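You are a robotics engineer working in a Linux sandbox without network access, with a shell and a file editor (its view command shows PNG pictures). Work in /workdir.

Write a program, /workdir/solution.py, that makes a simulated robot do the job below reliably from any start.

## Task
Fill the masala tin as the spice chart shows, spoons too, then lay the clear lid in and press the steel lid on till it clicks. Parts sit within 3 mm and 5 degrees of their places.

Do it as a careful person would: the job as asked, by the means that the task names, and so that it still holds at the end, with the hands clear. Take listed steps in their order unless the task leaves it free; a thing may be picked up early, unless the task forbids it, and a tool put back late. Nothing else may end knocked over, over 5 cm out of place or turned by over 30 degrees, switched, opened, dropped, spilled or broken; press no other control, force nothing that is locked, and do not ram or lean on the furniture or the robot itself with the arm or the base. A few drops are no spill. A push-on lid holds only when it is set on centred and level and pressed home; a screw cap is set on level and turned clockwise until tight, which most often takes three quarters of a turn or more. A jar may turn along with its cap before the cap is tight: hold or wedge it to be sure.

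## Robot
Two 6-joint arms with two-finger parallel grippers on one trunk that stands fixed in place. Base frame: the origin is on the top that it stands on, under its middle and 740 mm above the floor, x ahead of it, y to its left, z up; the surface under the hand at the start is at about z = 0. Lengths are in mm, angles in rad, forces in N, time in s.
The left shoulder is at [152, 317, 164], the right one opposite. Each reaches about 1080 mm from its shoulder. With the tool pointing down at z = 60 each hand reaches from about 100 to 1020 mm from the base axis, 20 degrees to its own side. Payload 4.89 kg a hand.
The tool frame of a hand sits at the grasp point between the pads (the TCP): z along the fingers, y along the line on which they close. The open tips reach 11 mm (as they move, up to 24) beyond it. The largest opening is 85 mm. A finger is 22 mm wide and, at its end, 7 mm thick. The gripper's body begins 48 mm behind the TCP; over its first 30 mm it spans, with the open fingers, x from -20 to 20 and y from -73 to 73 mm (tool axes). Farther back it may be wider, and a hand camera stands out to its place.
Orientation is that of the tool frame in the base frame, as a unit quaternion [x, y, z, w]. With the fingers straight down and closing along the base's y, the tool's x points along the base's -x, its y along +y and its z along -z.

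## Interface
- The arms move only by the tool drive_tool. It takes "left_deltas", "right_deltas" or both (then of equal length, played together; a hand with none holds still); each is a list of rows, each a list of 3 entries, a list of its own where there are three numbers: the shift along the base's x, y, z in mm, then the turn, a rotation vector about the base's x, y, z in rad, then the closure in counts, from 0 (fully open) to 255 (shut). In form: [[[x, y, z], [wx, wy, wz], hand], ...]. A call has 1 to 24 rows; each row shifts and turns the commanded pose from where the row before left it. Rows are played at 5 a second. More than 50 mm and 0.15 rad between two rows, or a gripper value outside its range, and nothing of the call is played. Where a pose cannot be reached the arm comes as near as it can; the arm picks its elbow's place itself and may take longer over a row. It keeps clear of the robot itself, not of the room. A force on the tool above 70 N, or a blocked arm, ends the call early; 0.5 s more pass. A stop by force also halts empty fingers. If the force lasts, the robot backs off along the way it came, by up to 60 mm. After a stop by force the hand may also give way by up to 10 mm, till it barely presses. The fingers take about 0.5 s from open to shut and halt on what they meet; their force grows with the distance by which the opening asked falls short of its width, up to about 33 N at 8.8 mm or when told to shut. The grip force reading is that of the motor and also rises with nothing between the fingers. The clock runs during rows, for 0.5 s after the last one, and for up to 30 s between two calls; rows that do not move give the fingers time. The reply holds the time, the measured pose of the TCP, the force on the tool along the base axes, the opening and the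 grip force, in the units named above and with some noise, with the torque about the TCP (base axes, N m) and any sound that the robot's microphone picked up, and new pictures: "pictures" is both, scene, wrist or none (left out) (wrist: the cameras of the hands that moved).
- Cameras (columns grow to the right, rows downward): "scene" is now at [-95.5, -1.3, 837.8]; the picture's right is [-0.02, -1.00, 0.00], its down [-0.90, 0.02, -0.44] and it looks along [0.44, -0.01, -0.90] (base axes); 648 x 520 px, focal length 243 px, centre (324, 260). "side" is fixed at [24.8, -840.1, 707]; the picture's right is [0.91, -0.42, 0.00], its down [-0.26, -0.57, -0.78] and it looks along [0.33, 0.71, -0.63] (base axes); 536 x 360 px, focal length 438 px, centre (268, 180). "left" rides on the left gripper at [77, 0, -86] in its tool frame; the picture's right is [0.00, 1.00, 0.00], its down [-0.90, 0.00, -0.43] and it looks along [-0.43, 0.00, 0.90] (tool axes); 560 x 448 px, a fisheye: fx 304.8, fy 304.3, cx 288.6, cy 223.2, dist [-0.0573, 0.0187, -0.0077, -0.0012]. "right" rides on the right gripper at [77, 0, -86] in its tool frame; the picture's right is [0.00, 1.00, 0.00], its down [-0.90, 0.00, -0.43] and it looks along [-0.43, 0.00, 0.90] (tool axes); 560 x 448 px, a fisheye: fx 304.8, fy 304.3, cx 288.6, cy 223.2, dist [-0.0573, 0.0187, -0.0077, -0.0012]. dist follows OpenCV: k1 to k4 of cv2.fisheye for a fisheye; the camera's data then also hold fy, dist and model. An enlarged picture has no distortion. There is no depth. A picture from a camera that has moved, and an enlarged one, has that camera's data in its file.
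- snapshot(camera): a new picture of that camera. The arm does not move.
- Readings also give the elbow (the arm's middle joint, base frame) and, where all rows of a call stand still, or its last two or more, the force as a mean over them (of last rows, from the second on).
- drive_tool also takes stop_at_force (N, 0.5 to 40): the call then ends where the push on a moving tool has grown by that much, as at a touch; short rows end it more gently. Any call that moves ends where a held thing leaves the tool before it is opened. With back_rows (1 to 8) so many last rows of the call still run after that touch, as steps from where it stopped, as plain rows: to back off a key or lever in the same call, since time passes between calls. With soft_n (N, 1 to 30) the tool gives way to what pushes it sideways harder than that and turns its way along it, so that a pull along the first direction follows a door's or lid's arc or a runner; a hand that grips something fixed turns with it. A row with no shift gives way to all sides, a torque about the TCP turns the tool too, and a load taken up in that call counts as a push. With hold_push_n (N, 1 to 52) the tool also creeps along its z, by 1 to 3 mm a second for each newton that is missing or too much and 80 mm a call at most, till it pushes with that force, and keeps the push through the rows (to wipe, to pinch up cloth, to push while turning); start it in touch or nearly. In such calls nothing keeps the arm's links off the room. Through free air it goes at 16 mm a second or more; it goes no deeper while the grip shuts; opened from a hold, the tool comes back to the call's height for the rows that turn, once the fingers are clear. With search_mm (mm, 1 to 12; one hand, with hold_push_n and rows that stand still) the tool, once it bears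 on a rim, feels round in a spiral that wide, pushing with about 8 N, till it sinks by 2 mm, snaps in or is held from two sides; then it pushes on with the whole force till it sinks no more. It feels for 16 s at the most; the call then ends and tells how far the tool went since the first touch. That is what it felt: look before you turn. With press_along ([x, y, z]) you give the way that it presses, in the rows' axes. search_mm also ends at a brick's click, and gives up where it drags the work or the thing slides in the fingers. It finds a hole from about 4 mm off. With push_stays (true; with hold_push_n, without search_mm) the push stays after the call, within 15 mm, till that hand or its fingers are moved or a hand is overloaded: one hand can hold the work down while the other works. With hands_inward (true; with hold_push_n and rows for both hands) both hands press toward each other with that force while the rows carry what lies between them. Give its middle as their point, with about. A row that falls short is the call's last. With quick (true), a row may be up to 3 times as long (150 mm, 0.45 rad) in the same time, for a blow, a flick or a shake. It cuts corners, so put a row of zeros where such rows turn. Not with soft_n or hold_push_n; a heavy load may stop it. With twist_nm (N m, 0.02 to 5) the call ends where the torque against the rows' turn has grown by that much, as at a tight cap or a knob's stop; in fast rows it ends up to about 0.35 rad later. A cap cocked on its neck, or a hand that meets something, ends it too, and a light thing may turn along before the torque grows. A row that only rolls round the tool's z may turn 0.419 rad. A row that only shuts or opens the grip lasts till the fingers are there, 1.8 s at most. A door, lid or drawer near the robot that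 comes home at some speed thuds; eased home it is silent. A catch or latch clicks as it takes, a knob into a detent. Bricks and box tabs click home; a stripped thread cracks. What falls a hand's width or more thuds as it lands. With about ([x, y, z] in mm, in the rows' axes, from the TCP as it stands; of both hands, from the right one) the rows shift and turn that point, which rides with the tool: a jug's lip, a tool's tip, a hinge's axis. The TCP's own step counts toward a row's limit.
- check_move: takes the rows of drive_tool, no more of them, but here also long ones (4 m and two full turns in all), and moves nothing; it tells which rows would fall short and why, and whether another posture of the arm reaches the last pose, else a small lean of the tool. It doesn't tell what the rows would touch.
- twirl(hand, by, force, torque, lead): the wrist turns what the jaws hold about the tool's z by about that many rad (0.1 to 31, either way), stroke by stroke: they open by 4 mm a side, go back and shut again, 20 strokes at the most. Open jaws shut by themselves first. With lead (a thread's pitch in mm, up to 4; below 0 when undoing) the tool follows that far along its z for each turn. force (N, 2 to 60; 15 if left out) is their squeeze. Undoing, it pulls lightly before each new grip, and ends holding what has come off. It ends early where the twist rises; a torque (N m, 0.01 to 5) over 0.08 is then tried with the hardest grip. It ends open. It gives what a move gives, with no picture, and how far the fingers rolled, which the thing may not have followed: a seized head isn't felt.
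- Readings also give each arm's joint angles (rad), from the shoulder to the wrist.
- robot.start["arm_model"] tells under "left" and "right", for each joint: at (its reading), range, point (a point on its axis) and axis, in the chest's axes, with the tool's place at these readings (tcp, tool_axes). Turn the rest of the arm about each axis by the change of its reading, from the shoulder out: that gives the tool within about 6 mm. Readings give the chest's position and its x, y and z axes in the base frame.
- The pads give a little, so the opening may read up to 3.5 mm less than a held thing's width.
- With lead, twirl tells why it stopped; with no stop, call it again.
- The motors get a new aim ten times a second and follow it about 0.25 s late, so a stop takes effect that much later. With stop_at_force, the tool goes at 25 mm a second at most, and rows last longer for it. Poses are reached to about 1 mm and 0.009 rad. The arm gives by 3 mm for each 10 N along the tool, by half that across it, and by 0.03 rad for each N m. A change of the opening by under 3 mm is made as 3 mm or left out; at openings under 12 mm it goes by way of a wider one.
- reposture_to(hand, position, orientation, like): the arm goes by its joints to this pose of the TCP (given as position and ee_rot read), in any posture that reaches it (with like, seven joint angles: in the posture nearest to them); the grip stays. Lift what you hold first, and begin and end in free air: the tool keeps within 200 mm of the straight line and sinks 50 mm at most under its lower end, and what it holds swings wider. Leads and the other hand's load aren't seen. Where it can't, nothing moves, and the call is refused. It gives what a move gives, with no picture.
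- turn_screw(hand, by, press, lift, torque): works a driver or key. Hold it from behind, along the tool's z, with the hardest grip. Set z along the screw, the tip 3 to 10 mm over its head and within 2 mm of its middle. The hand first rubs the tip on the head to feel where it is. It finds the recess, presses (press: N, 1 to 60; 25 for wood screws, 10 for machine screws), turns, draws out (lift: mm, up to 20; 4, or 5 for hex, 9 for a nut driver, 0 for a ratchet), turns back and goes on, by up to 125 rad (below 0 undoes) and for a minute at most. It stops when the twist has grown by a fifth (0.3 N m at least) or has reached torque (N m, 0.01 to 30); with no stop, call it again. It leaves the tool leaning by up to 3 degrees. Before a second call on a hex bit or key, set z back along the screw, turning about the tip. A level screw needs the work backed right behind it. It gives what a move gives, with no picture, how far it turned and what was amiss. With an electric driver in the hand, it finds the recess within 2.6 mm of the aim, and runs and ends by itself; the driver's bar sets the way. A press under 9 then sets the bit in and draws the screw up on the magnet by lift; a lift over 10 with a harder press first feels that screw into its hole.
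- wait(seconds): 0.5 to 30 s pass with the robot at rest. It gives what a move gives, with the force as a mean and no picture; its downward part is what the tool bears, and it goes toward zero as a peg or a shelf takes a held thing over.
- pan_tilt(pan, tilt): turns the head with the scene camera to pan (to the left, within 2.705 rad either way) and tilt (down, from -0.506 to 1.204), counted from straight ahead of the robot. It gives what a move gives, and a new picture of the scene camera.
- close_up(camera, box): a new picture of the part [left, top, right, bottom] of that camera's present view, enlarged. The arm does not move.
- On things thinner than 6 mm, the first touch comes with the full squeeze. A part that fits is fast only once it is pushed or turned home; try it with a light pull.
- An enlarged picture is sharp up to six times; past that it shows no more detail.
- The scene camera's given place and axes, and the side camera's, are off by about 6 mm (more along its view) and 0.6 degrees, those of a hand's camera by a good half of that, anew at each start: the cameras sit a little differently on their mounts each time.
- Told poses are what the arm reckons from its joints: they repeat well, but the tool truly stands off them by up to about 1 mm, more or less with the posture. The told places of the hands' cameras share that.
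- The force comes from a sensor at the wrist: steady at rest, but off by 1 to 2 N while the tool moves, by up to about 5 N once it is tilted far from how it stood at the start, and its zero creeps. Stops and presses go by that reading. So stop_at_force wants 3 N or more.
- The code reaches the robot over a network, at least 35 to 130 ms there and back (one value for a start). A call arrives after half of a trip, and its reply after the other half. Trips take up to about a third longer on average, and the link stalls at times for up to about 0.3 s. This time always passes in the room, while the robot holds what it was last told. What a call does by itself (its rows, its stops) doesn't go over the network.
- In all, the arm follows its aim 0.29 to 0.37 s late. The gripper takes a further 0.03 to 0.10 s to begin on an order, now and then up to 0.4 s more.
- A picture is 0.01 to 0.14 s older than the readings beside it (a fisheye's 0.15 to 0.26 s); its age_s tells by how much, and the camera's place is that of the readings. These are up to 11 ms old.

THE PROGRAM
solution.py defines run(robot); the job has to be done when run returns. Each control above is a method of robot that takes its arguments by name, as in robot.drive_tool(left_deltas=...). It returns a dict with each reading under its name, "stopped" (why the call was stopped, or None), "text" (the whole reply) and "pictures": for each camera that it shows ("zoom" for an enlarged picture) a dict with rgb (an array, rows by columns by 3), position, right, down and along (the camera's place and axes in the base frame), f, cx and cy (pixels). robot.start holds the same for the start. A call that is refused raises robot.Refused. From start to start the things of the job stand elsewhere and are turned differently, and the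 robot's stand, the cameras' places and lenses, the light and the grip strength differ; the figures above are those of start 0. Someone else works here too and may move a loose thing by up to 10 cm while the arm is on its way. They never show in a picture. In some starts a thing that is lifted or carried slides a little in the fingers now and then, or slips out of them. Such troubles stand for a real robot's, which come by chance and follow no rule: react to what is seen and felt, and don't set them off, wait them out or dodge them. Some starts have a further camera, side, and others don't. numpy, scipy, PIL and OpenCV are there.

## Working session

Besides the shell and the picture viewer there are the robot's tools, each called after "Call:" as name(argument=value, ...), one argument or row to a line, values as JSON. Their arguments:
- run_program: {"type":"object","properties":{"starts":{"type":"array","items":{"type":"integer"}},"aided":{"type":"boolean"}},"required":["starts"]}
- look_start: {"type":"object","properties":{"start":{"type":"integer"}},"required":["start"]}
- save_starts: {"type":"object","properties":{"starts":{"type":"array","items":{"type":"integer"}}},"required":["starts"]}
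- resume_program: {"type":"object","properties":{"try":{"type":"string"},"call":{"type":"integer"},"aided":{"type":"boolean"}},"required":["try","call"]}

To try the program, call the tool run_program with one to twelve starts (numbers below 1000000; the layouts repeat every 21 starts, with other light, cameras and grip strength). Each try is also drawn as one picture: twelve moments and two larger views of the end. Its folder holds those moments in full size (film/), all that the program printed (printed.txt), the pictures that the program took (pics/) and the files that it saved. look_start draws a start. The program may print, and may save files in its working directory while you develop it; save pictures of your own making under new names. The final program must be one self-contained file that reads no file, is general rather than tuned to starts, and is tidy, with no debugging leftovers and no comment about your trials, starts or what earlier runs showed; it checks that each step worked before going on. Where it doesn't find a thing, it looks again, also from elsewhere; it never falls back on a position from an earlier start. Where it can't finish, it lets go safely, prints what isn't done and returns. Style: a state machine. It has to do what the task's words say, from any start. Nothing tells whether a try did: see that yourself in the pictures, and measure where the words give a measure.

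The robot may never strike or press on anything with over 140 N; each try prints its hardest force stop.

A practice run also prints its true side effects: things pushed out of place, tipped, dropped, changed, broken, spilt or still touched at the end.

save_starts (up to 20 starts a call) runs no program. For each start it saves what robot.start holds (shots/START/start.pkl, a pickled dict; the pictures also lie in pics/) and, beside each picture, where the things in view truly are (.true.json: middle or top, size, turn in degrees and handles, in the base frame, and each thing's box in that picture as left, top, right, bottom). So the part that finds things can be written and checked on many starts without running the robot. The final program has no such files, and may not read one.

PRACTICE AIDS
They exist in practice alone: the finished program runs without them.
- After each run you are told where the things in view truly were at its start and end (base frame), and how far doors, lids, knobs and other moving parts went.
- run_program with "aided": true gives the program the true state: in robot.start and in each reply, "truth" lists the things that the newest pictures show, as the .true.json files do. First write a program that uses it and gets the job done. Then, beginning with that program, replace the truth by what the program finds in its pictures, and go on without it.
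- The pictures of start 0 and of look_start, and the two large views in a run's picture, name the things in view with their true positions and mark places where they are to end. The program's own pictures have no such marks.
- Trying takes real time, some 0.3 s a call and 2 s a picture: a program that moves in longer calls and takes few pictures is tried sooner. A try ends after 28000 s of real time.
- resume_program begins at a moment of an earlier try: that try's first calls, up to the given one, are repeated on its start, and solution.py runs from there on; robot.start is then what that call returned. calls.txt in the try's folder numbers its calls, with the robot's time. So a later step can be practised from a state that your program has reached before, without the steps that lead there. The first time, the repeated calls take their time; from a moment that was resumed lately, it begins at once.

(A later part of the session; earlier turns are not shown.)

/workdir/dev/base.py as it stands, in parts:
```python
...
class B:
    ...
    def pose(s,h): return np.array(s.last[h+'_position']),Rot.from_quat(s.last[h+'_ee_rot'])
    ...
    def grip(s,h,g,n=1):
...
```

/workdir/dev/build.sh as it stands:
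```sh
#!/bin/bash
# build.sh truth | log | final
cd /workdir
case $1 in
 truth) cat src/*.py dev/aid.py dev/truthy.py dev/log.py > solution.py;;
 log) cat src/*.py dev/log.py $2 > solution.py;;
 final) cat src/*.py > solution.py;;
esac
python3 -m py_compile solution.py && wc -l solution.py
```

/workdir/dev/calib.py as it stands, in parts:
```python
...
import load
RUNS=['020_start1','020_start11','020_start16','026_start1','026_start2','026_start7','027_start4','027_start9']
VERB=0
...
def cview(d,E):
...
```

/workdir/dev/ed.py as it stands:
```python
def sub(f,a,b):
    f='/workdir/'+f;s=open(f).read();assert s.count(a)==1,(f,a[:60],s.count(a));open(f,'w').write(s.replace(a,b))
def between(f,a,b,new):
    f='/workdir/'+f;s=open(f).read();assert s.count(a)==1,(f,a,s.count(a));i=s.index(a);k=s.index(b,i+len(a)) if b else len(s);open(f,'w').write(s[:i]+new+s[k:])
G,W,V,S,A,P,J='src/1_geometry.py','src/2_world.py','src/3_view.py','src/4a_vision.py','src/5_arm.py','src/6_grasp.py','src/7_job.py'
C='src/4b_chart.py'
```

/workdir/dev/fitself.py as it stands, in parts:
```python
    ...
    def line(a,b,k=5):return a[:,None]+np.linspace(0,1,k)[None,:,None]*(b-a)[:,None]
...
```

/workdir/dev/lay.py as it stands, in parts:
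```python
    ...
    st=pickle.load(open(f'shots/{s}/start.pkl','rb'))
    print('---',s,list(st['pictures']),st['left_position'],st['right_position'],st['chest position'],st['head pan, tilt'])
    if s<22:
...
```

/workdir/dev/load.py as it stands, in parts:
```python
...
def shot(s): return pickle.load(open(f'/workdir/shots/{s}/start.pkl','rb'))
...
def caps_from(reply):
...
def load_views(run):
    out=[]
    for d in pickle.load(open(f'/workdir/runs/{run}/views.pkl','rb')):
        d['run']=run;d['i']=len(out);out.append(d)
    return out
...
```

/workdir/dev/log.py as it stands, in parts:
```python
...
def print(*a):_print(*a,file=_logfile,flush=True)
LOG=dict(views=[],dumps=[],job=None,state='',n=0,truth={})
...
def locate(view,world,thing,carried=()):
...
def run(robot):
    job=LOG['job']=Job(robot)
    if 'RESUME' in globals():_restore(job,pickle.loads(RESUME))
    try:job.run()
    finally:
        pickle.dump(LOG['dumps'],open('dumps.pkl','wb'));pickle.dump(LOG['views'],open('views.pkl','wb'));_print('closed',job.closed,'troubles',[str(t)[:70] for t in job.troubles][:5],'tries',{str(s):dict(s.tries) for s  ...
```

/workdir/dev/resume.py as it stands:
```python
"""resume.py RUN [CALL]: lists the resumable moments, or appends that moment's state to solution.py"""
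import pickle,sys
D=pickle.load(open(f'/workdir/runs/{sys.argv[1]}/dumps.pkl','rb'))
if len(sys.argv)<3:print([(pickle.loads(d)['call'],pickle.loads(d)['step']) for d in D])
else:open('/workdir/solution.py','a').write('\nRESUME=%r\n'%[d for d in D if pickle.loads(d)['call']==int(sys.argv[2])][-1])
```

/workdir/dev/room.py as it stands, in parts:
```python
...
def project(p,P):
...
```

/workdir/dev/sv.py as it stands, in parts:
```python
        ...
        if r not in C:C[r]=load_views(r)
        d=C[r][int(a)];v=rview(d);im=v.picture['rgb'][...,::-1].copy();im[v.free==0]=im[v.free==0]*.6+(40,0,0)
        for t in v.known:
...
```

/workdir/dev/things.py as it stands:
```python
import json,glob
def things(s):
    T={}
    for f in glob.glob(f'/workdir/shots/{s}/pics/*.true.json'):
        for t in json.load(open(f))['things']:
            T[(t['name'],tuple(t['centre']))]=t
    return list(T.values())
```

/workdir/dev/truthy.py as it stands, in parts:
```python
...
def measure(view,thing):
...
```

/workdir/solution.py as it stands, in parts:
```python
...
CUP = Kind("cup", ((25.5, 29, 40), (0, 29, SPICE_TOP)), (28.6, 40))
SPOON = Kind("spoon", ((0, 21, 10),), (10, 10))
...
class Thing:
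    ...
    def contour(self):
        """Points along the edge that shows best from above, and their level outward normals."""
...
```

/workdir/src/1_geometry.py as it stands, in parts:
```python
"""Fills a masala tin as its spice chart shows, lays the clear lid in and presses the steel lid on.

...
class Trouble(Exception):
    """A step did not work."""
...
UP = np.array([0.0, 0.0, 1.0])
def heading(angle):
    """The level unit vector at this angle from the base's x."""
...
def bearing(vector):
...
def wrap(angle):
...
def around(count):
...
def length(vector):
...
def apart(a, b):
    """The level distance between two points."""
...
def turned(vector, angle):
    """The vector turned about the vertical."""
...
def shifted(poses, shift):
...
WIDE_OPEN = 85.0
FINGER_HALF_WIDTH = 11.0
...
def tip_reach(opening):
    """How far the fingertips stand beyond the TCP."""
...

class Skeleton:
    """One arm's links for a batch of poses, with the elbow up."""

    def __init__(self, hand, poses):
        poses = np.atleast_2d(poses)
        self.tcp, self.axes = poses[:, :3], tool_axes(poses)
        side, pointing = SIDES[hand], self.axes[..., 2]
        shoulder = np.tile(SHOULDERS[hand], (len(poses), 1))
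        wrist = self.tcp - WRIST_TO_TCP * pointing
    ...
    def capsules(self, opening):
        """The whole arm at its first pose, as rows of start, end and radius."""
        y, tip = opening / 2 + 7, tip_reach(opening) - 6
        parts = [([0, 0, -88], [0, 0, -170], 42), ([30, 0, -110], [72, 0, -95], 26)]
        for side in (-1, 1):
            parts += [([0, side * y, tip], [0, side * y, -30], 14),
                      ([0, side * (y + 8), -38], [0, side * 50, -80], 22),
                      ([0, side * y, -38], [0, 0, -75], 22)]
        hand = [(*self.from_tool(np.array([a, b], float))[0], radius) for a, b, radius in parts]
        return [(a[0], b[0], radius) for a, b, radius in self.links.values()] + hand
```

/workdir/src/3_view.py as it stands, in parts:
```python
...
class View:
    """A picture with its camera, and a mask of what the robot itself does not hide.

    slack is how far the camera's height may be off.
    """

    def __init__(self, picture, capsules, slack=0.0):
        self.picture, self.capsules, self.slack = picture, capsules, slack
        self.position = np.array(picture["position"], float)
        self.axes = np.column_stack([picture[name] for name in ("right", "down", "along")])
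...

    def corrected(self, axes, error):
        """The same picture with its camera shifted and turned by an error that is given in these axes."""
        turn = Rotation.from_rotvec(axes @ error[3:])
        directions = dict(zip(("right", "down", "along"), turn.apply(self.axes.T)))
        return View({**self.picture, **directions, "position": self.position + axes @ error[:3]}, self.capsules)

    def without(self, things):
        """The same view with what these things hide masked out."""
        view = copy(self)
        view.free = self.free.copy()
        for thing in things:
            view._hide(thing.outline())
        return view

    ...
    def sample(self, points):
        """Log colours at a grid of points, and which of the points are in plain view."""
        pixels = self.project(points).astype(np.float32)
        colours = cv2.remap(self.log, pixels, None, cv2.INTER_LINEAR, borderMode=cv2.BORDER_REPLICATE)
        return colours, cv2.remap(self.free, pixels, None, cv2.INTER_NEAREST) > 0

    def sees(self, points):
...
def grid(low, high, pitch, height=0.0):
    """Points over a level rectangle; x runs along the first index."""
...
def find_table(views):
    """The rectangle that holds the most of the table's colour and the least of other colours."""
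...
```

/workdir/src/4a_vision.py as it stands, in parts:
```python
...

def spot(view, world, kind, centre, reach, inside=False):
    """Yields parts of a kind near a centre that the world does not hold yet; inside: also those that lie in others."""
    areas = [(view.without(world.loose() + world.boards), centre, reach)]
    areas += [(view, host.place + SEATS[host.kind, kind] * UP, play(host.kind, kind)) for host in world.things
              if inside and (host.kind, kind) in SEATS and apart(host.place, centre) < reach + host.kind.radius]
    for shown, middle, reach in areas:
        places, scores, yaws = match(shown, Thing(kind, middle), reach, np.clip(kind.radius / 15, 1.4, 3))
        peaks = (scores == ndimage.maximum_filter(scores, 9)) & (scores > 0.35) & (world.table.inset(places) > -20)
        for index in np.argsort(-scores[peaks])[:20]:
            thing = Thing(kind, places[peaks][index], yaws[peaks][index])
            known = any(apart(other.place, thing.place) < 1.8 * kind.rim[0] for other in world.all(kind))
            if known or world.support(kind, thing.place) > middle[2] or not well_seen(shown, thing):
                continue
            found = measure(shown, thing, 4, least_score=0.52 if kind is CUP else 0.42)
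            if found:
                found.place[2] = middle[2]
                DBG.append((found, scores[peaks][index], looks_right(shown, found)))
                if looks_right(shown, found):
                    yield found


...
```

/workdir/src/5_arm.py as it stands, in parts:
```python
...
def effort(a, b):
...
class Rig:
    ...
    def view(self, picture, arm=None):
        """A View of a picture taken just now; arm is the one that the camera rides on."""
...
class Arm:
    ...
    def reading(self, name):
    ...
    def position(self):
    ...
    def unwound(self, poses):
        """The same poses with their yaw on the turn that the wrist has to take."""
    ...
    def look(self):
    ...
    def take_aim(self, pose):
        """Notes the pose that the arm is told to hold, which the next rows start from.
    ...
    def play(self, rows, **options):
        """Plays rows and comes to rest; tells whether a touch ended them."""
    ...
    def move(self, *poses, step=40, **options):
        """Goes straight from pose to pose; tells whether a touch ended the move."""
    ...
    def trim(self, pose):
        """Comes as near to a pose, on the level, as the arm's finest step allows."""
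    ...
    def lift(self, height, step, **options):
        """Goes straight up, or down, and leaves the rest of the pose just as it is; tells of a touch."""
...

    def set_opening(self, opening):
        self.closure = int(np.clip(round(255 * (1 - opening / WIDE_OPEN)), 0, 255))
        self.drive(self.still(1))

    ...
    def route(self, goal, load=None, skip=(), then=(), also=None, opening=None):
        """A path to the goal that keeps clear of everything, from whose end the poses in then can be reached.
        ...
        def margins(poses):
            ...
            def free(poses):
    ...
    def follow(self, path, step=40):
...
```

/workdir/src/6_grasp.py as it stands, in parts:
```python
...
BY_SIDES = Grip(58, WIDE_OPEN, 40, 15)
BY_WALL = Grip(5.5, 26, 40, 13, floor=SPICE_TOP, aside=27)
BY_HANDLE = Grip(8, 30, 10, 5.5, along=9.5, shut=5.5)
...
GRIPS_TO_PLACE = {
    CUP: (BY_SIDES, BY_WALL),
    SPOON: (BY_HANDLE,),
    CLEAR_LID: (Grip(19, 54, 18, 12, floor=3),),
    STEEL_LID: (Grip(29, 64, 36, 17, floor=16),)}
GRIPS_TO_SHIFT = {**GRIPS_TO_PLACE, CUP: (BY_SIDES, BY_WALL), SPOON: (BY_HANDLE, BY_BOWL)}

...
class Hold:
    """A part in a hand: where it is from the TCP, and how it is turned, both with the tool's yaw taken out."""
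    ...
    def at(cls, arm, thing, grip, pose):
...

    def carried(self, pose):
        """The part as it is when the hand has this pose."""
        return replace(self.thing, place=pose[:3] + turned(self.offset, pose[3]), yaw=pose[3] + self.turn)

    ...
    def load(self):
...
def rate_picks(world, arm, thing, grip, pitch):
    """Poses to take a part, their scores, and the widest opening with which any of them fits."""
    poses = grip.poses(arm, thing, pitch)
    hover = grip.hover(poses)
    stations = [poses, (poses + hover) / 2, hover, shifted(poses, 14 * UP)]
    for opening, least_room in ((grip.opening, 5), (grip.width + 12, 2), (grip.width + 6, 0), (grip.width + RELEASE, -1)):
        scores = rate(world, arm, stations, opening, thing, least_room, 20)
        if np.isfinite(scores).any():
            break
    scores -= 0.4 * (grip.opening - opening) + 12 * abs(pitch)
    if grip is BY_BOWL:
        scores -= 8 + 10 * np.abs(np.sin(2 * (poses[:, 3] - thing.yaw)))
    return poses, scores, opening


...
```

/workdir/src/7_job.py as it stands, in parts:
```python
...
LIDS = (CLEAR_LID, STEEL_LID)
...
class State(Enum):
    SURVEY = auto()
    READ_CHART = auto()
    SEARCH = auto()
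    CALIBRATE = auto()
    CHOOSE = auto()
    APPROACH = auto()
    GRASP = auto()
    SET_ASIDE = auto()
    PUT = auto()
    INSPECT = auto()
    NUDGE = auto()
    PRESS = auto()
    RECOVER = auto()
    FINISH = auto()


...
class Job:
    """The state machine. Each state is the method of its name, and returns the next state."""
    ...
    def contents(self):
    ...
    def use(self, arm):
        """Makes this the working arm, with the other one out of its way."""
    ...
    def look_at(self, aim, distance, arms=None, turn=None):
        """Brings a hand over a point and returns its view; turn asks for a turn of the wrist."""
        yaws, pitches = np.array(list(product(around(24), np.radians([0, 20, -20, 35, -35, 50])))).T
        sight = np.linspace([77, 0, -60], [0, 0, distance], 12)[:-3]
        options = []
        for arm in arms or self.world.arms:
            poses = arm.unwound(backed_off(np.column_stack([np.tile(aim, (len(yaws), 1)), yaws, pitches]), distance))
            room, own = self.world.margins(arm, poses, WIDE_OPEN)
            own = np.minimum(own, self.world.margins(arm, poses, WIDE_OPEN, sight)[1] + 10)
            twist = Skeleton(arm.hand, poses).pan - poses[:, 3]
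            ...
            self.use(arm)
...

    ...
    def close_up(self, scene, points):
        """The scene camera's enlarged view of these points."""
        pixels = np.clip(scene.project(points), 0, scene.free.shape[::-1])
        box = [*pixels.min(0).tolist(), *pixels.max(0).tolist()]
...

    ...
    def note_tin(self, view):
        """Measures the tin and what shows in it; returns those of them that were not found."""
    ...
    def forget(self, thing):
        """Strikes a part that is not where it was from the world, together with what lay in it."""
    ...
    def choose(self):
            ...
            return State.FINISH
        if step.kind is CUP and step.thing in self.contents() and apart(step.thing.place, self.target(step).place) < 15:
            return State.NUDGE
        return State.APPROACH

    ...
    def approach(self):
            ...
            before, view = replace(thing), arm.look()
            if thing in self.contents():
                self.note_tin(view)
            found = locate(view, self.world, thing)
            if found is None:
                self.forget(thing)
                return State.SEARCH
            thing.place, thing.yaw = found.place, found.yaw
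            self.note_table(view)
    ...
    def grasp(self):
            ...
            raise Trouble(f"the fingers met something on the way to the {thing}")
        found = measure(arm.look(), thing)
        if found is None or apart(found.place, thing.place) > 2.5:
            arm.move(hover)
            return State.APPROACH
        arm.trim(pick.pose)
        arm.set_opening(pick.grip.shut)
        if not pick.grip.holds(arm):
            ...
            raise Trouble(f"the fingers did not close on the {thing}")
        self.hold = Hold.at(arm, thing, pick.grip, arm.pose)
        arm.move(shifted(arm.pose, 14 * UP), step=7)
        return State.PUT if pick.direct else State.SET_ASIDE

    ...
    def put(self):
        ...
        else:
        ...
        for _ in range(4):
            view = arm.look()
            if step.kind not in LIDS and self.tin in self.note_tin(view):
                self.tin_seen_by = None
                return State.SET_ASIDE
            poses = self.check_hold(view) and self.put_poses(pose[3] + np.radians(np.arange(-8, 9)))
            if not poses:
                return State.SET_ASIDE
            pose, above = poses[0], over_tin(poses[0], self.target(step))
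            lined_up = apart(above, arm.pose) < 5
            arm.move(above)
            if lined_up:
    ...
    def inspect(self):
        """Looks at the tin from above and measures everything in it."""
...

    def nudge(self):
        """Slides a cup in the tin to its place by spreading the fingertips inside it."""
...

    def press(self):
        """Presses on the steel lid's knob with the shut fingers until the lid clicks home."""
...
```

View /workdir/v/leaf.png

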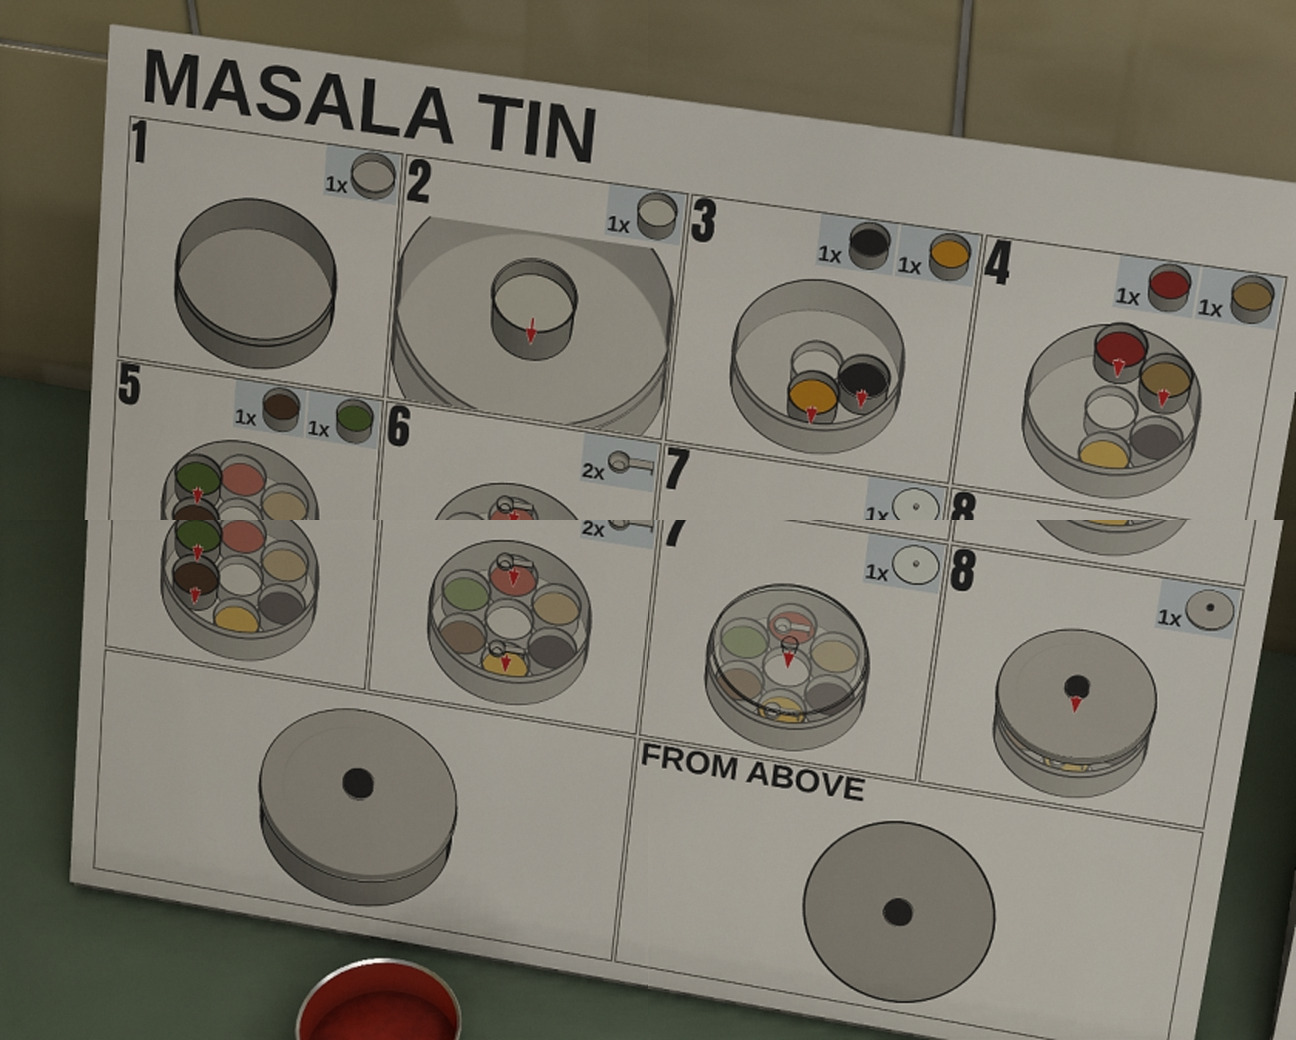

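```bash
cd /workdir/dev && cat > x.py <<'E'
from load import *
ims=[]
for s in (5,12,13,20,3,19):
    T=true_things(s);st=shot(s)
    v=View(st['pictures']['scene'],caps_from(st));t=find_table([v])
    P=grid([-300,-1000],[1000,1000],3)
    c,seen=v.sample(P);im=np.clip(np.exp(c)-8,0,255).astype(np.uint8)[::-1,::-1,::-1].copy()
    px=lambda p:(int((1000-p[1])/3),int((1000-p[0])/3))
    C=[turned(np.array([a,b,0]),t.yaw) for a,b in((t.low[0],t.low[1]),(t.high[0],t.low[1]),(t.high[0],t.high[1]),(t.low[0],t.high[1]))]
    for a,b in zip(C,C[1:]+C[:1]):cv2.line(im,px(a),px(b),(0,0,255),1)
    tin=[x for x in T if x['name']=='masala tin'][0];y=np.radians(tin['yaw']);c=np.array(tin['centre'])
    for k in(0,np.pi/2):cv2.line(im,px(c-700*heading(y+k)),px(c+700*heading(y+k)),(0,255,255),1)
    cv2.putText(im,str(s),(5,20),0,.7,(0,0,255),2);ims.append(im)
cv2.imwrite('/workdir/v/t.png',np.vstack([np.hstack(ims[:3]),np.hstack(ims[3:])]))
E
python3 x.py
```

```text
(no output)
```

View /workdir/v/t.png

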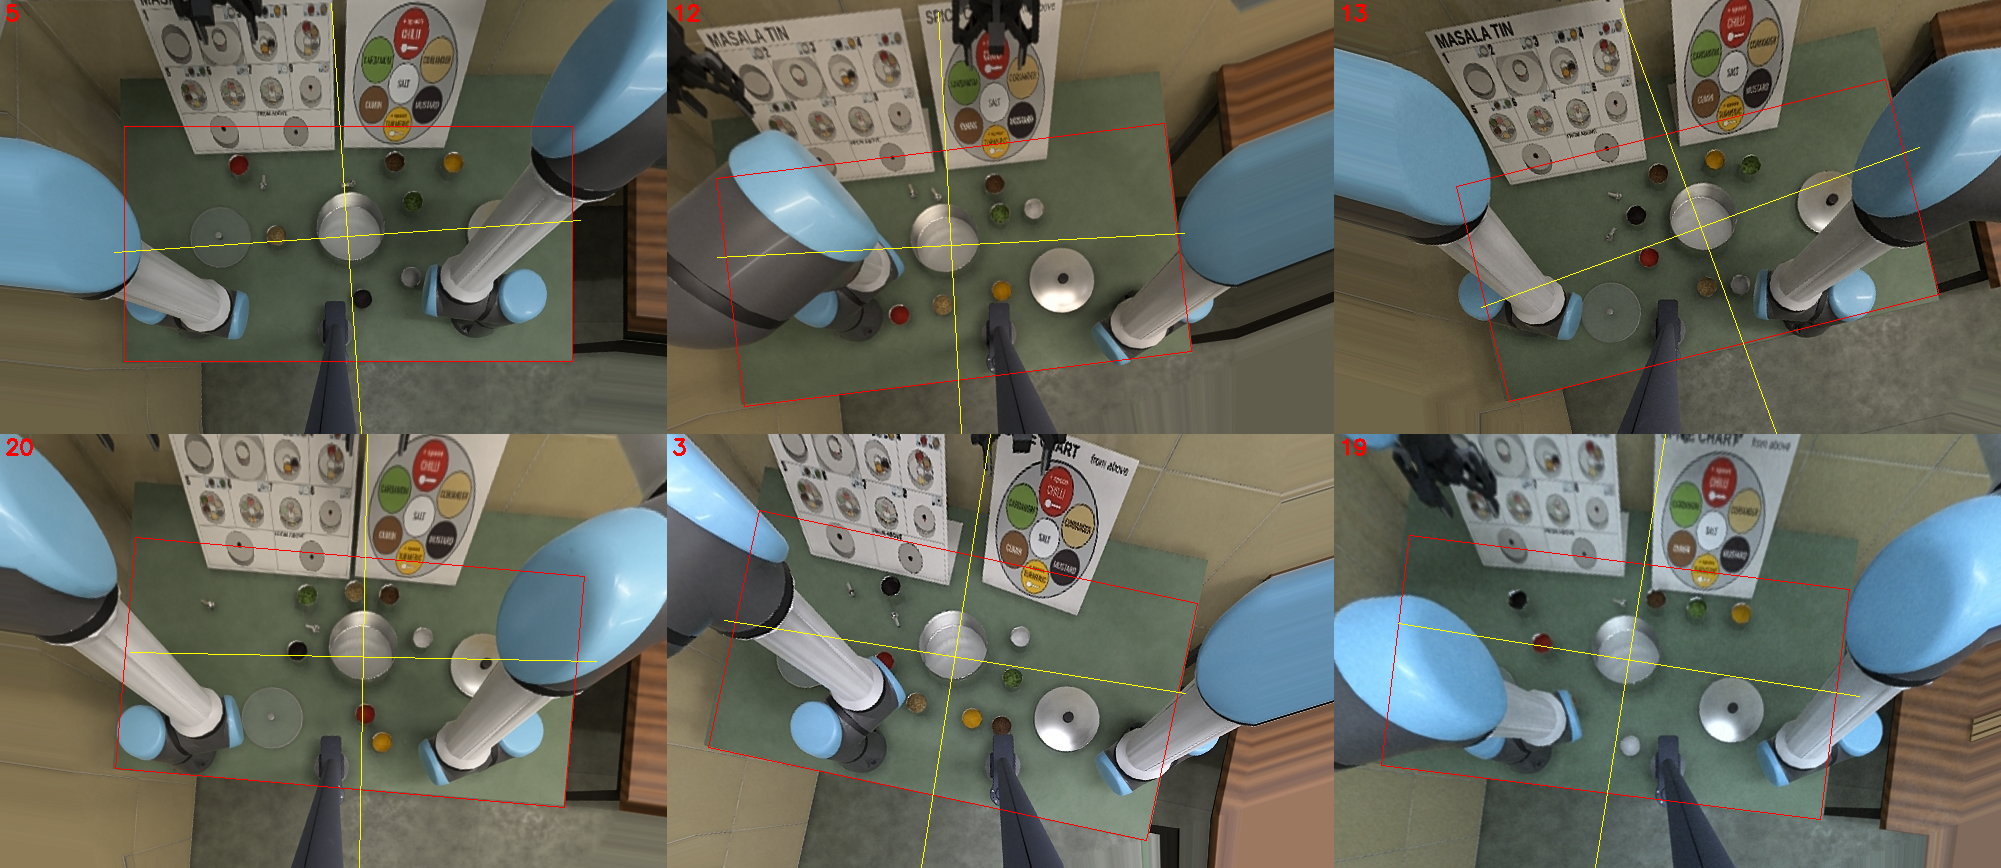

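```bash
cd /workdir/dev && cp -r ../src /tmp/src_029 && cat > x.py <<'E'
from ed import *
between(V,'    """A picture with its camera, and a mask','    def corrected','''    """A picture with its camera, and how far each pixel sees before the robot itself is in the way.

    slack is how far the camera's height may be off.
    """

    def __init__(self, picture, capsules, slack=0.0):
        self.picture, self.capsules, self.slack = picture, capsules, slack
        self.position = np.array(picture["position"], float)
        self.axes = np.column_stack([picture[name] for name in ("right", "down", "along")])
        self.log = np.log(picture["rgb"].astype(np.float32) + 8)
        self.sight = np.full(self.log.shape[:2], 1e5, np.float32)
        spheres = [(centre, 1.05 * radius + 1.5) for start, end, radius in capsules
                   for centre in np.linspace(start, end, int(2 * length(end - start) / radius) + 2)]
        for centre, radius in sorted(spheres, key=lambda sphere: -length(sphere[0] - self.position)):
            self._hide_sphere(centre, radius)
        if "dist" in picture:
            rows, columns = np.indices(self.sight.shape)
            self.sight[np.hypot(columns - picture["cx"], rows - picture["cy"]) > 0.93 * picture["f"]] = 0

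    def _hide_sphere(self, centre, radius):
        distance = length(centre - self.position)
        if distance > radius + 5:
            ring = heading(around(16))[:, :2] @ np.linalg.svd((centre - self.position)[None])[2][1:]
            self._hide(centre + radius / np.sqrt(1 - (radius / distance) ** 2) * ring, distance)

    def _hide(self, outline, beyond=0.0):
        pixels = self.project(outline)
        pixels = pixels[np.abs(pixels).max(1) < 9000]
        if len(pixels) > 2:
            cv2.fillConvexPoly(self.sight, cv2.convexHull(pixels.astype(np.int32)), beyond)

''')
sub(V,"view.free = self.free.copy()","view.sight = self.sight.copy()")
sub(V,"cv2.remap(self.free, pixels, None, cv2.INTER_NEAREST) > 0","cv2.remap(self.sight, pixels, None, cv2.INTER_NEAREST) > length(points - self.position)")
sub(J,"scene.free.shape","scene.sight.shape")
between(G,"        y, tip = opening / 2 + 7","        hand = [(*self.from","""        y, tip = opening / 2 + 4, tip_reach(opening) - 3
        parts = [([0, 0, -88], [0, 0, -170], 42), ([30, 0, -110], [72, 0, -95], 26)]
        for side in (-1, 1):
            parts += [([x, side * y, tip], [x, side * y, tip - 34], 5) for x in (-7.5, 0, 7.5)]
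            parts += [([0, side * (y + 6), tip - 9], [0, side * (y + 7), -30], 10),
                      ([0, side * (y + 14), -38], [0, side * 50, -80], 22),
                      ([0, side * (y + 6), -40], [0, 0, -75], 22)]
""")
sub('dev/sv.py',"im[v.free==0]=im[v.free==0]*.6+(40,0,0)","im[v.sight<1e4]=im[v.sight<1e4]*.8+(50,0,0)")
sub('dev/calib.py',"RUNS=['020_start1','020_start11','020_start16','026_start1','026_start2','026_start7','027_start4','027_start9']","RUNS=['020_start1','020_start11','020_start16','026_start2','027_start4','027_start9']")
sub('dev/log.py',"pickle.dump(LOG['views'],open('views.pkl','wb'));","[pickle.dump(LOG['views'][k:k+70],open('views%s.pkl'%('_%02d'%(k//70) if k else ''),'wb')) for k in range(0,len(LOG['views']),70)];")
sub('dev/load.py',"for d in pickle.load(open(f'/workdir/runs/{run}/views.pkl','rb')):","for d in [d for f in sorted(glob.glob(f'/workdir/runs/{run}/views*.pkl')) for d in pickle.load(open(f,'rb'))]:")
E
python3 x.py && python3 - <<'E'
from calib import *
V=load_views('029_start1')
print([(d['i'],d['state'][:4],d['step'][:3]+d['step'][-3:]) for d in V if d['i']>55])
import time;t=time.time();cview(V[60],{'left':None,'right':None});print(time.time()-t)
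E
df -h /workdir | tail -1
```

```text
[(56, 'put', 'cumcup'), (57, 'insp', 'cumcup'), (58, 'appr', 'carcup'), (59, 'gras', 'carcup'), (60, 'put', 'carcup'), (61, 'put', 'carcup'), (62, 'insp', 'carcup'), (63, 'appr', 'chioon'), (64, 'gras', 'chioon'), (65, 'put', 'chioon'), (66, 'put', 'chioon'), (67, 'insp', 'chioon'), (68, 'appr', 'turoon'), (69, 'gras', 'turoon'), (70, 'put', 'turoon'), (71, 'put', 'turoon'), (72, 'insp', 'turoon'), (73, 'appr', 'clelid'), (74, 'gras', 'clelid'), (75, 'appr', 'clelid'), (76, 'gras', 'clelid'), (77, 'put', 'clelid'), (78, 'put', 'clelid'), (79, 'put', 'clelid'), (80, 'insp', 'clelid'), (81, 'appr', 'stelid'), (82, 'gras', 'stelid'), (83, 'insp', 'stelid'), (84, 'appr', 'stelid'), (85, 'gras', 'stelid'), (86, 'put', 'stelid'), (87, 'put', 'stelid'), (88, 'put', 'stelid'), (89, 'insp', 'stelid')]
0.05076456069946289
/dev/vda        252G  2.0G   80G   3% /
```

```bash
cd /workdir/dev && python3 sv.py 029_start1:56 59 64 66 72 029_start9:34 && echo ok
```

```text
ok
```

View /workdir/v/show.png

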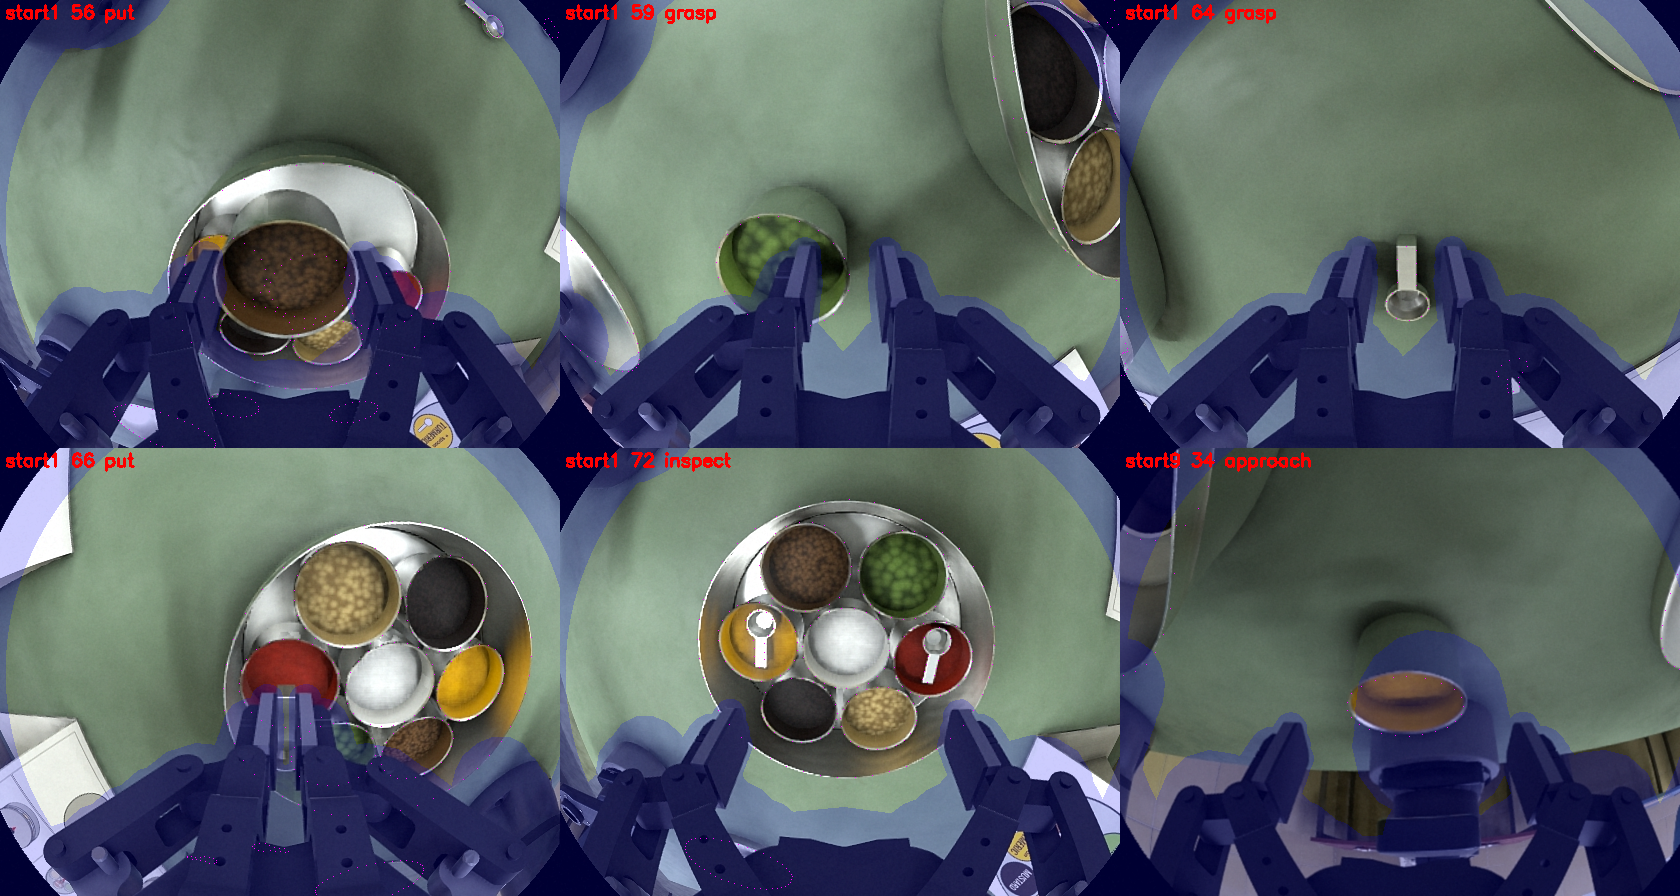

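```bash
cd /workdir/dev && cat > x.py <<'E'
from ed import *
# sight line
sub(G,'''class Skeleton:''','''def sight_line(distance):
    """Points from a hand's camera most of the way to a point so far beyond the TCP, in the tool frame."""
    return np.linspace([77, 0, -60], [0, 0, distance], 12)[:-3]


class Skeleton:''')
sub(J,'''        sight = np.linspace([77, 0, -60], [0, 0, distance], 12)[:-3]
''','')
sub(J,"self.world.margins(arm, poses, WIDE_OPEN, sight)[1] + 10","self.world.margins(arm, poses, WIDE_OPEN, sight_line(distance))[1] + 10")
sub(P,'''    scores -= 0.4 * (grip.opening - opening) + 12 * abs(pitch)
''','''    blind = np.minimum(*world.margins(arm, hover, opening, sight_line(35), skip=[thing])) < 0
    scores -= 0.4 * (grip.opening - opening) + 12 * abs(pitch) + 15 * blind
''')
sub(P,'''    def carried(self, pose):''','''    def settle(self):
        """The pads centre and straighten a spoon's handle."""
        if self.grip is BY_HANDLE:
            self.offset[1], self.turn = 0.0, np.pi * round(self.turn / np.pi)

    def carried(self, pose):''')
sub(P,"GRIPS_TO_SHIFT = {**GRIPS_TO_PLACE, CUP: (BY_SIDES, BY_WALL), SPOON","GRIPS_TO_SHIFT = {**GRIPS_TO_PLACE, SPOON")
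sub(J,'''            if thing in self.contents():
                self.note_tin(view)
            found = locate(view, self.world, thing)
            if found is None:
                self.forget(thing)
                return State.SEARCH
''','''            found = thing if hidden(view, thing) else locate(view, self.world, thing)
            if found is None:
                step.failed.append(self.pick)
            if thing in self.contents() and (found is None or apart(found.place, thing.place) > 6):
                return State.INSPECT
            if found is None:
                self.forget(thing)
                return State.SEARCH
''')
sub(J,'''        found = measure(arm.look(), thing)
        if found is None or apart(found.place, thing.place) > 2.5:
            arm.move(hover)
            return State.APPROACH
        arm.trim(pick.pose)
''','''        view = arm.look()
        found = thing if hidden(view, thing) else measure(view, thing)
        if found is None or apart(found.place, thing.place) > 3:
            self.step.failed.append(pick)
            arm.move(hover)
            return State.APPROACH
        pick.pose = shifted(pick.pose, found.place - thing.place)
        thing.place = found.place
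        arm.trim(pick.pose)
''')
sub(J,'''        self.hold = Hold.at(arm, thing, pick.grip, arm.pose)
''','''        self.hold = Hold.at(arm, thing, pick.grip, arm.pose)
        self.hold.settle()
''')
sub(S,'''def spot(view''','''def hidden(view, thing):
    return view.sees(thing.contour()[0]).mean() < 0.3


def spot(view''')
between(J,'    def nudge(self):','    def press(self):','''    def reach_over(self, start, end, opening):
        """Brings a hand over the start of a short level stroke; returns the stroke's poses for that hand."""
        for arm, turn in product(sorted(self.world.arms, key=lambda arm: arm is not self.arm), (0, np.pi)):
            first = arm.unwound(np.array([start + [0, 0, 0, turn, 0]]))[0]
            above, last = shifted(first, 45 * UP), first + end - start
            if self.world.margins(arm, np.array([above, first, last]), opening)[1].min() >= 0:
                self.use(arm)
                path = arm.route(above, then=[first, last])
                if path:
                    arm.follow(path)
                    arm.set_opening(opening)
                    return first, last
        raise Trouble(f"the {self.step} is out of reach")

    def nudge_cup(self):
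        """Slides a cup in the tin to its place by spreading the fingertips inside it."""
        cup, target = self.step.thing, self.target(self.step)
        self.step.tries["nudge"] += 1
        spread = 2 * (np.sqrt(CUP.rings[0][0] ** 2 - FINGER_HALF_WIDTH ** 2) - 7) + 0.8
        height, yaw = (CUP.height - 4 + tip_reach(spread)) * UP, bearing(target.place - cup.place) + np.pi / 2
        start, end = self.reach_over(*(np.r_[thing.place + height, yaw, 0] for thing in (cup, target)), 20)
        if measure(self.arm.look(), cup) and not self.arm.move(start, step=5, stop_at_force=5):
            self.arm.move(end, step=3)
            self.arm.trim(end)
            self.arm.set_opening(spread)
            self.arm.set_opening(24)
        return State.INSPECT

    def nudge_spoon(self):
        """Slides and turns a spoon in its cup with the shut fingertips resting on it."""
        spoon, target = self.step.thing, self.target(self.step)
        self.step.tries["nudge"] += 1
        start = np.r_[spoon.place + (SPOON.height + tip_reach(0)) * UP, spoon.yaw, 0]
        stroke = np.r_[(target.place - spoon.place)[:2], 0, wrap(target.yaw - spoon.yaw), 0]
        start, _ = self.reach_over(start, start + stroke, 0)
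        arm = self.arm
        if arm.move(shifted(start, 5 * UP), shifted(start, -4 * UP), step=3, stop_at_force=3) and arm.pose[2] < start[2] + 3:
            arm.lift(-1.5, 2)
            arm.glide(stroke)
        return State.INSPECT

''')
sub(A,'''    def set_opening(self, opening):''','''    def glide(self, stroke):
        """Shifts and turns slowly on the level, and keeps whatever pressure it has."""
        count = int(effort(stroke, 0) / 4) + 1
        self.play([[[*stroke[:2] / count, 0], [0, 0, stroke[3] / count], self.closure]] * count)
        self.take_aim(self.pose)

    def set_opening(self, opening):''')
sub(J,"    NUDGE = auto()\n","    NUDGE_CUP = auto()\n    NUDGE_SPOON = auto()\n")
sub(J,'''        if step.kind is CUP and step.thing in self.contents() and apart(step.thing.place, self.target(step).place) < 15:
            return State.NUDGE
''','''        if step.kind not in LIDS and length(step.thing.place - self.target(step).place) < 15:
            return State.NUDGE_CUP if step.kind is CUP else State.NUDGE_SPOON
''')
E
python3 x.py && python3 resume.py 029_start1 && cat > x_drag.py <<'E'

def _exp(self):
    rng=np.random.default_rng(1)
    def truth(t):
        c=min([x for x in LOG['now'] if x['name'].endswith(t.kind.name)],key=lambda x:apart(np.array(x['centre']),t.place));return c['centre'],c['yaw'],c['tilt']
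    T=Job.target
    for k in range(14):
        self.step=st=self.steps[7+(k//2)%2];sp=st.thing
        off=np.r_[rng.uniform(-3,3,2),0]*(k%2==0);dy=[.2,-.1,.5,-.3,1.5,-2.5,0][k//2]*(k%2==0)
        t=T(self,st);goal=replace(t,place=t.place+off,yaw=t.yaw+dy)
        Job.target=lambda s,step:goal if step is st else T(s,step)
        a=replace(sp);self.nudge_spoon();F=self.arm.reading('force');z=self.arm.position[2];self.inspect()
        print('DRAG asked',(goal.place-a.place)[:2],'%.1f'%np.degrees(wrap(goal.yaw-a.yaw)),'got',(sp.place-a.place)[:2],'%.1f'%np.degrees(wrap(sp.yaw-a.yaw)),'F',F,z,'meas',sp.place,'%.1f'%np.degrees(wrap(sp.yaw)),'true',truth(sp))
    return State.FINISH
Job.choose=_exp
E
./build.sh log dev/x_drag.py
```

```text
[(46, 'None'), (80, 'None'), (86, 'salt cup'), (107, 'salt cup'), (130, 'mustard cup'), (152, 'turmeric cup'), (173, 'coriander cup'), (210, 'chilli cup'), (235, 'cumin cup'), (256, 'cardamom cup'), (278, 'chilli spoon'), (299, 'turmeric spoon'), (338, 'clear lid'), (360, 'steel lid'), (384, 'steel lid')]
1978 solution.py
```

```bash
cd /workdir/dev && python3 resume.py 029_start1 299 && sed -n 297,302p ../runs/029_start1/calls.txt
```

```text
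297 401.2 s drive_tool
298 402.5 s drive_tool
299 402.6 s snapshot
300 405.1 s check_move
301 406.2 s drive_tool
302 411.7 s drive_tool
```

Call:
resume_program(
  try="029_start1",
  call=299,
  aided=true,
)

```text
start 1: the program ran to its end; ended at 663 s after 162 calls; force stops 0; side effects: none; picture: runs/030_start1/film.png
truly, at the start (base frame, mm): masala tin middle [276.0, 186.0, 33.0], turned -96.0 degrees; salt cup middle [292.0, -178.0, 20.0], turned 54.0 degrees; turmeric cup middle [109.0, 22.0, 20.0], turned -161.0 degrees; mustard cup middle [420.0, 549.0, 20.0], turned 149.0 degrees; coriander cup middle [445.0, 171.0, 20.0], turned 36.0 degrees; chilli cup middle [214.0, 345.0, 20.0], turned -109.0 degrees; cardamom cup middle [222.0, 0.0, 20.0], turned 123.0 degrees; cumin cup middle [362.0, -2.0, 20.0], turned 158.0 degrees; spice spoon middle [480.0, 447.0, 5.0], turned -5.0 degrees; spice spoon middle [382.0, 412.0, 5.0], turned 160.0 degrees; clear inner lid middle [246.0, 589.0, 9.0], turned 83.0 degrees; masala tin lid middle [90.0, -210.0, 18.0], turned 163.0 degrees; spice chart middle [583.0, -80.0, 133.0], turned -91.0 degrees; masala tin leaflet middle [653.0, 424.0, 133.0], turned -93.0 degrees
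truly, at the end (base frame, mm): masala tin middle [276.0, 186.0, 33.0], turned -96.0 degrees; salt cup middle [276.0, 186.0, 24.0], turned 141.0 degrees; turmeric cup middle [217.0, 190.0, 24.0], turned -160.0 degrees; mustard cup middle [241.0, 137.0, 24.0], turned 151.0 degrees; coriander cup middle [301.0, 130.0, 24.0], turned 0.0 degrees; chilli cup middle [337.0, 179.0, 24.0], turned 180.0 degrees; cardamom cup middle [312.0, 236.0, 24.0], turned -147.0 degrees; cumin cup middle [251.0, 240.0, 24.0], turned 114.0 degrees; spice spoon middle [219.0, 191.0, 33.0], turned -156.0 degrees; spice spoon middle [337.0, 180.0, 33.0], turned -92.0 degrees; clear inner lid middle [246.0, 589.0, 9.0], turned 83.0 degrees; masala tin lid middle [90.0, -210.0, 18.0], turned 163.0 degrees; masala tin leaflet middle [653.0, 424.0, 133.0], turned -93.0 degrees
closed False troubles [] tries {'salt cup': {'approach': 2, 'put': 1}, 'chilli cup': {'approach': 2, 'put': 1}, 'chilli spoon': {'approach': 1, 'put': 1, 'nudge': 8}, 'turmeric spoon': {'approach': 1, 'put': 1, 'nudge': 6}}
```

```bash
cd /workdir && grep -v "nudge_spoon" runs/030_start1/log.txt | cut -c1-230
```

```text
[305] t417 cpu0.3 inspect chilli spoon saltcu:0.9 mustcu:0.5 turmcu:0.7 coricu:0.3 chilcu:0.8 cumicu:0.4 cardcu:1.3 chilsp:0.9/-3.6deg turmsp:1.1/0.3deg
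DRAG asked [-1.   2.5] 12.1 got [-0.6  1.7] 8.5 F [ 0.2 -0.4  2.9] 62.2 meas [337.4 181.6  28. ] -88.1 true ([337.0, 182.0, 33.0], -87.0, 0)
[316] t432 cpu0.2 inspect chilli spoon saltcu:1.0 mustcu:0.4 turmcu:0.5 coricu:0.5 chilcu:1.0 cumicu:0.5 cardcu:1.2 chilsp:0.6/1.1deg turmsp:1.2/0.5deg
DRAG asked [-0.6 -1.9] -7.9 got [ 0.  -1.7] -6.7 F [-0.1  0.2  3.8] 62.3 meas [337.4 179.8  28. ] -94.9 true ([337.0, 180.0, 33.0], -94.0, 0)
[327] t447 cpu0.2 inspect turmeric spoon saltcu:1.2 mustcu:0.5 turmcu:0.8 coricu:0.4 chilcu:0.9 cumicu:0.4 cardcu:1.2 chilsp:0.6/1.2deg turmsp:0.7/-0.2deg
DRAG asked [-2.3 -0.5] -6.2 got [-2.2  0.1] -6.4 F [ 1.3 -0.1  3.8] 62.3 meas [215.5 192.7  28. ] -101.9 true ([215.0, 192.0, 33.0], -102.0, 0)
[338] t461 cpu0.3 inspect turmeric spoon saltcu:1.0 mustcu:0.4 turmcu:0.8 coricu:0.5 chilcu:0.8 cumicu:0.6 cardcu:1.3 chilsp:0.5/1.2deg turmsp:0.3/-0.6deg
DRAG asked [ 1.2 -0.2] 5.9 got [ 1.  -0.3] 5.3 F [ 0.4 -0.1  3.6] 62.3 meas [216.4 192.4  28. ] -96.6 true ([216.0, 192.0, 33.0], -96.0, 0)
[349] t477 cpu0.2 inspect chilli spoon saltcu:0.3 mustcu:0.5 turmcu:1.1 coricu:1.1 chilcu:2.1 cumicu:0.8 cardcu:0.9 chilsp:1.3/-8.3deg turmsp:0.5/-0.7deg
DRAG asked [-0.2 -3. ] 27.5 got [ 0.4 -4.2] 19.2 F [0.  1.2 6.3] 62.1 meas [338.  175.7  28. ] -75.6 true ([337.0, 176.0, 33.0], -75.0, 0)
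[360] t493 cpu0.3 inspect chilli spoon saltcu:1.2 mustcu:0.4 turmcu:0.6 coricu:0.4 chilcu:1.0 cumicu:0.6 cardcu:1.3 chilsp:0.6/2.5deg turmsp:0.3/-0.8deg
DRAG asked [-1.   3.9] -20.4 got [-1.1  4.5] -17.9 F [ 0.8 -1.6  5.2] 62.1 meas [336.9 180.3  28. ] -93.5 true ([336.0, 181.0, 33.0], -93.0, 0)
[371] t509 cpu0.3 inspect turmeric spoon saltcu:1.1 mustcu:0.6 turmcu:0.7 coricu:0.1 chilcu:0.8 cumicu:0.2 cardcu:1.0 chilsp:0.7/2.5deg turmsp:0.8/0.3deg
DRAG asked [-0.8  1.8] -16.4 got [-0.8  2.6] -16.1 F [-0.5 -0.6  6.3] 62.2 meas [215.5 194.9  28. ] -112.8 true ([215.0, 194.0, 33.0], -113.0, 0)
[382] t524 cpu0.2 inspect turmeric spoon saltcu:1.1 mustcu:0.4 turmcu:0.9 coricu:0.5 chilcu:1.0 cumicu:0.5 cardcu:1.3 chilsp:0.6/2.4deg turmsp:0.8/-4.5deg
DRAG asked [ 1.1 -2.3] 16.8 got [ 1.8 -2.4] 12.4 F [-1.3  0.8  6.7] 62.1 meas [217.3 192.4  28. ] -100.5 true ([217.0, 192.0, 33.0], -100.0, 0)
[394] t546 cpu0.2 inspect chilli spoon saltcu:0.3 mustcu:0.4 turmcu:1.1 coricu:0.8 chilcu:1.8 cumicu:0.7 cardcu:1.2 chilsp:1.6/-35.4deg turmsp:0.9/-4.6deg
DRAG asked [-2.1 -1.2] 83.5 got [-0.8 -0.4] 48.1 F [-0.3  1.1  3.7] 62.2 meas [336.  180.1  28. ] -45.5 true ([335.0, 181.0, 33.0], -45.0, 0)
[405] t565 cpu0.2 inspect chilli spoon saltcu:1.2 mustcu:0.4 turmcu:0.8 coricu:0.4 chilcu:1.2 cumicu:0.4 cardcu:1.2 chilsp:2.5/31.3deg turmsp:0.7/-4.4deg
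DRAG asked [ 1.  -0.7] -50.5 got [1.6 1.8] -19.3 F [-1.  -0.1  6.3] 62.2 meas [337.6 181.9  28. ] -64.7 true ([337.0, 182.0, 33.0], -65.0, 0)
[419] t596 cpu0.2 inspect turmeric spoon saltcu:0.5 mustcu:0.6 turmcu:1.6 coricu:1.0 chilcu:2.1 cumicu:0.8 cardcu:0.9 chilsp:1.8/31.0deg turmsp:3.0/12.2deg
DRAG asked [ 0.8 -1.2] -138.8 got [-1.   1.2] -126.6 F [0.3 0.6 3.4] 62.1 meas [216.2 193.6  28. ] 133.0 true ([216.0, 193.0, 33.0], 133.0, 0)
[432] t622 cpu0.3 inspect turmeric spoon saltcu:0.1 mustcu:0.6 turmcu:2.5 coricu:1.0 chilcu:1.6 cumicu:0.4 cardcu:1.3 chilsp:2.1/30.6deg turmsp:3.1/-59.6deg
DRAG asked [ 0.4 -1. ] 131.0 got [ 3.3 -2.3] 71.4 F [ 1.2 -0.8  4.1] 62.2 meas [219.5 191.3  28. ] -155.6 true ([219.0, 191.0, 33.0], -156.0, 0)
[443] t643 cpu0.3 inspect chilli spoon saltcu:1.1 mustcu:0.3 turmcu:1.6 coricu:0.5 chilcu:1.3 cumicu:0.5 cardcu:1.4 chilsp:1.4/21.1deg turmsp:2.2/-60.4deg
DRAG asked [ 2.1 -0.6] -30.6 got [1.9 0.8] -9.5 F [ 0.6 -0.5  3.9] 62.2 meas [340.2 182.3  28. ] -74.9 true ([340.0, 182.0, 33.0], -74.0, 0)
[454] t659 cpu0.3 inspect chilli spoon saltcu:0.9 mustcu:0.4 turmcu:1.5 coricu:0.4 chilcu:1.3 cumicu:0.6 cardcu:1.2 chilsp:0.6/3.4deg turmsp:2.3/-60.3deg
DRAG asked [-2.9 -2.6] -21.1 got [-3. -2.] -17.7 F [-0.5 -0.8  3.4] 62.2 meas [337.2 180.3  28. ] -92.6 true ([337.0, 180.0, 33.0], -92.0, 0)
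Not done: place the turmeric spoon, place the clear lid, place the steel lid, press the steel lid on
[459] t663 cpu0.0 finish chilli spoon 
```

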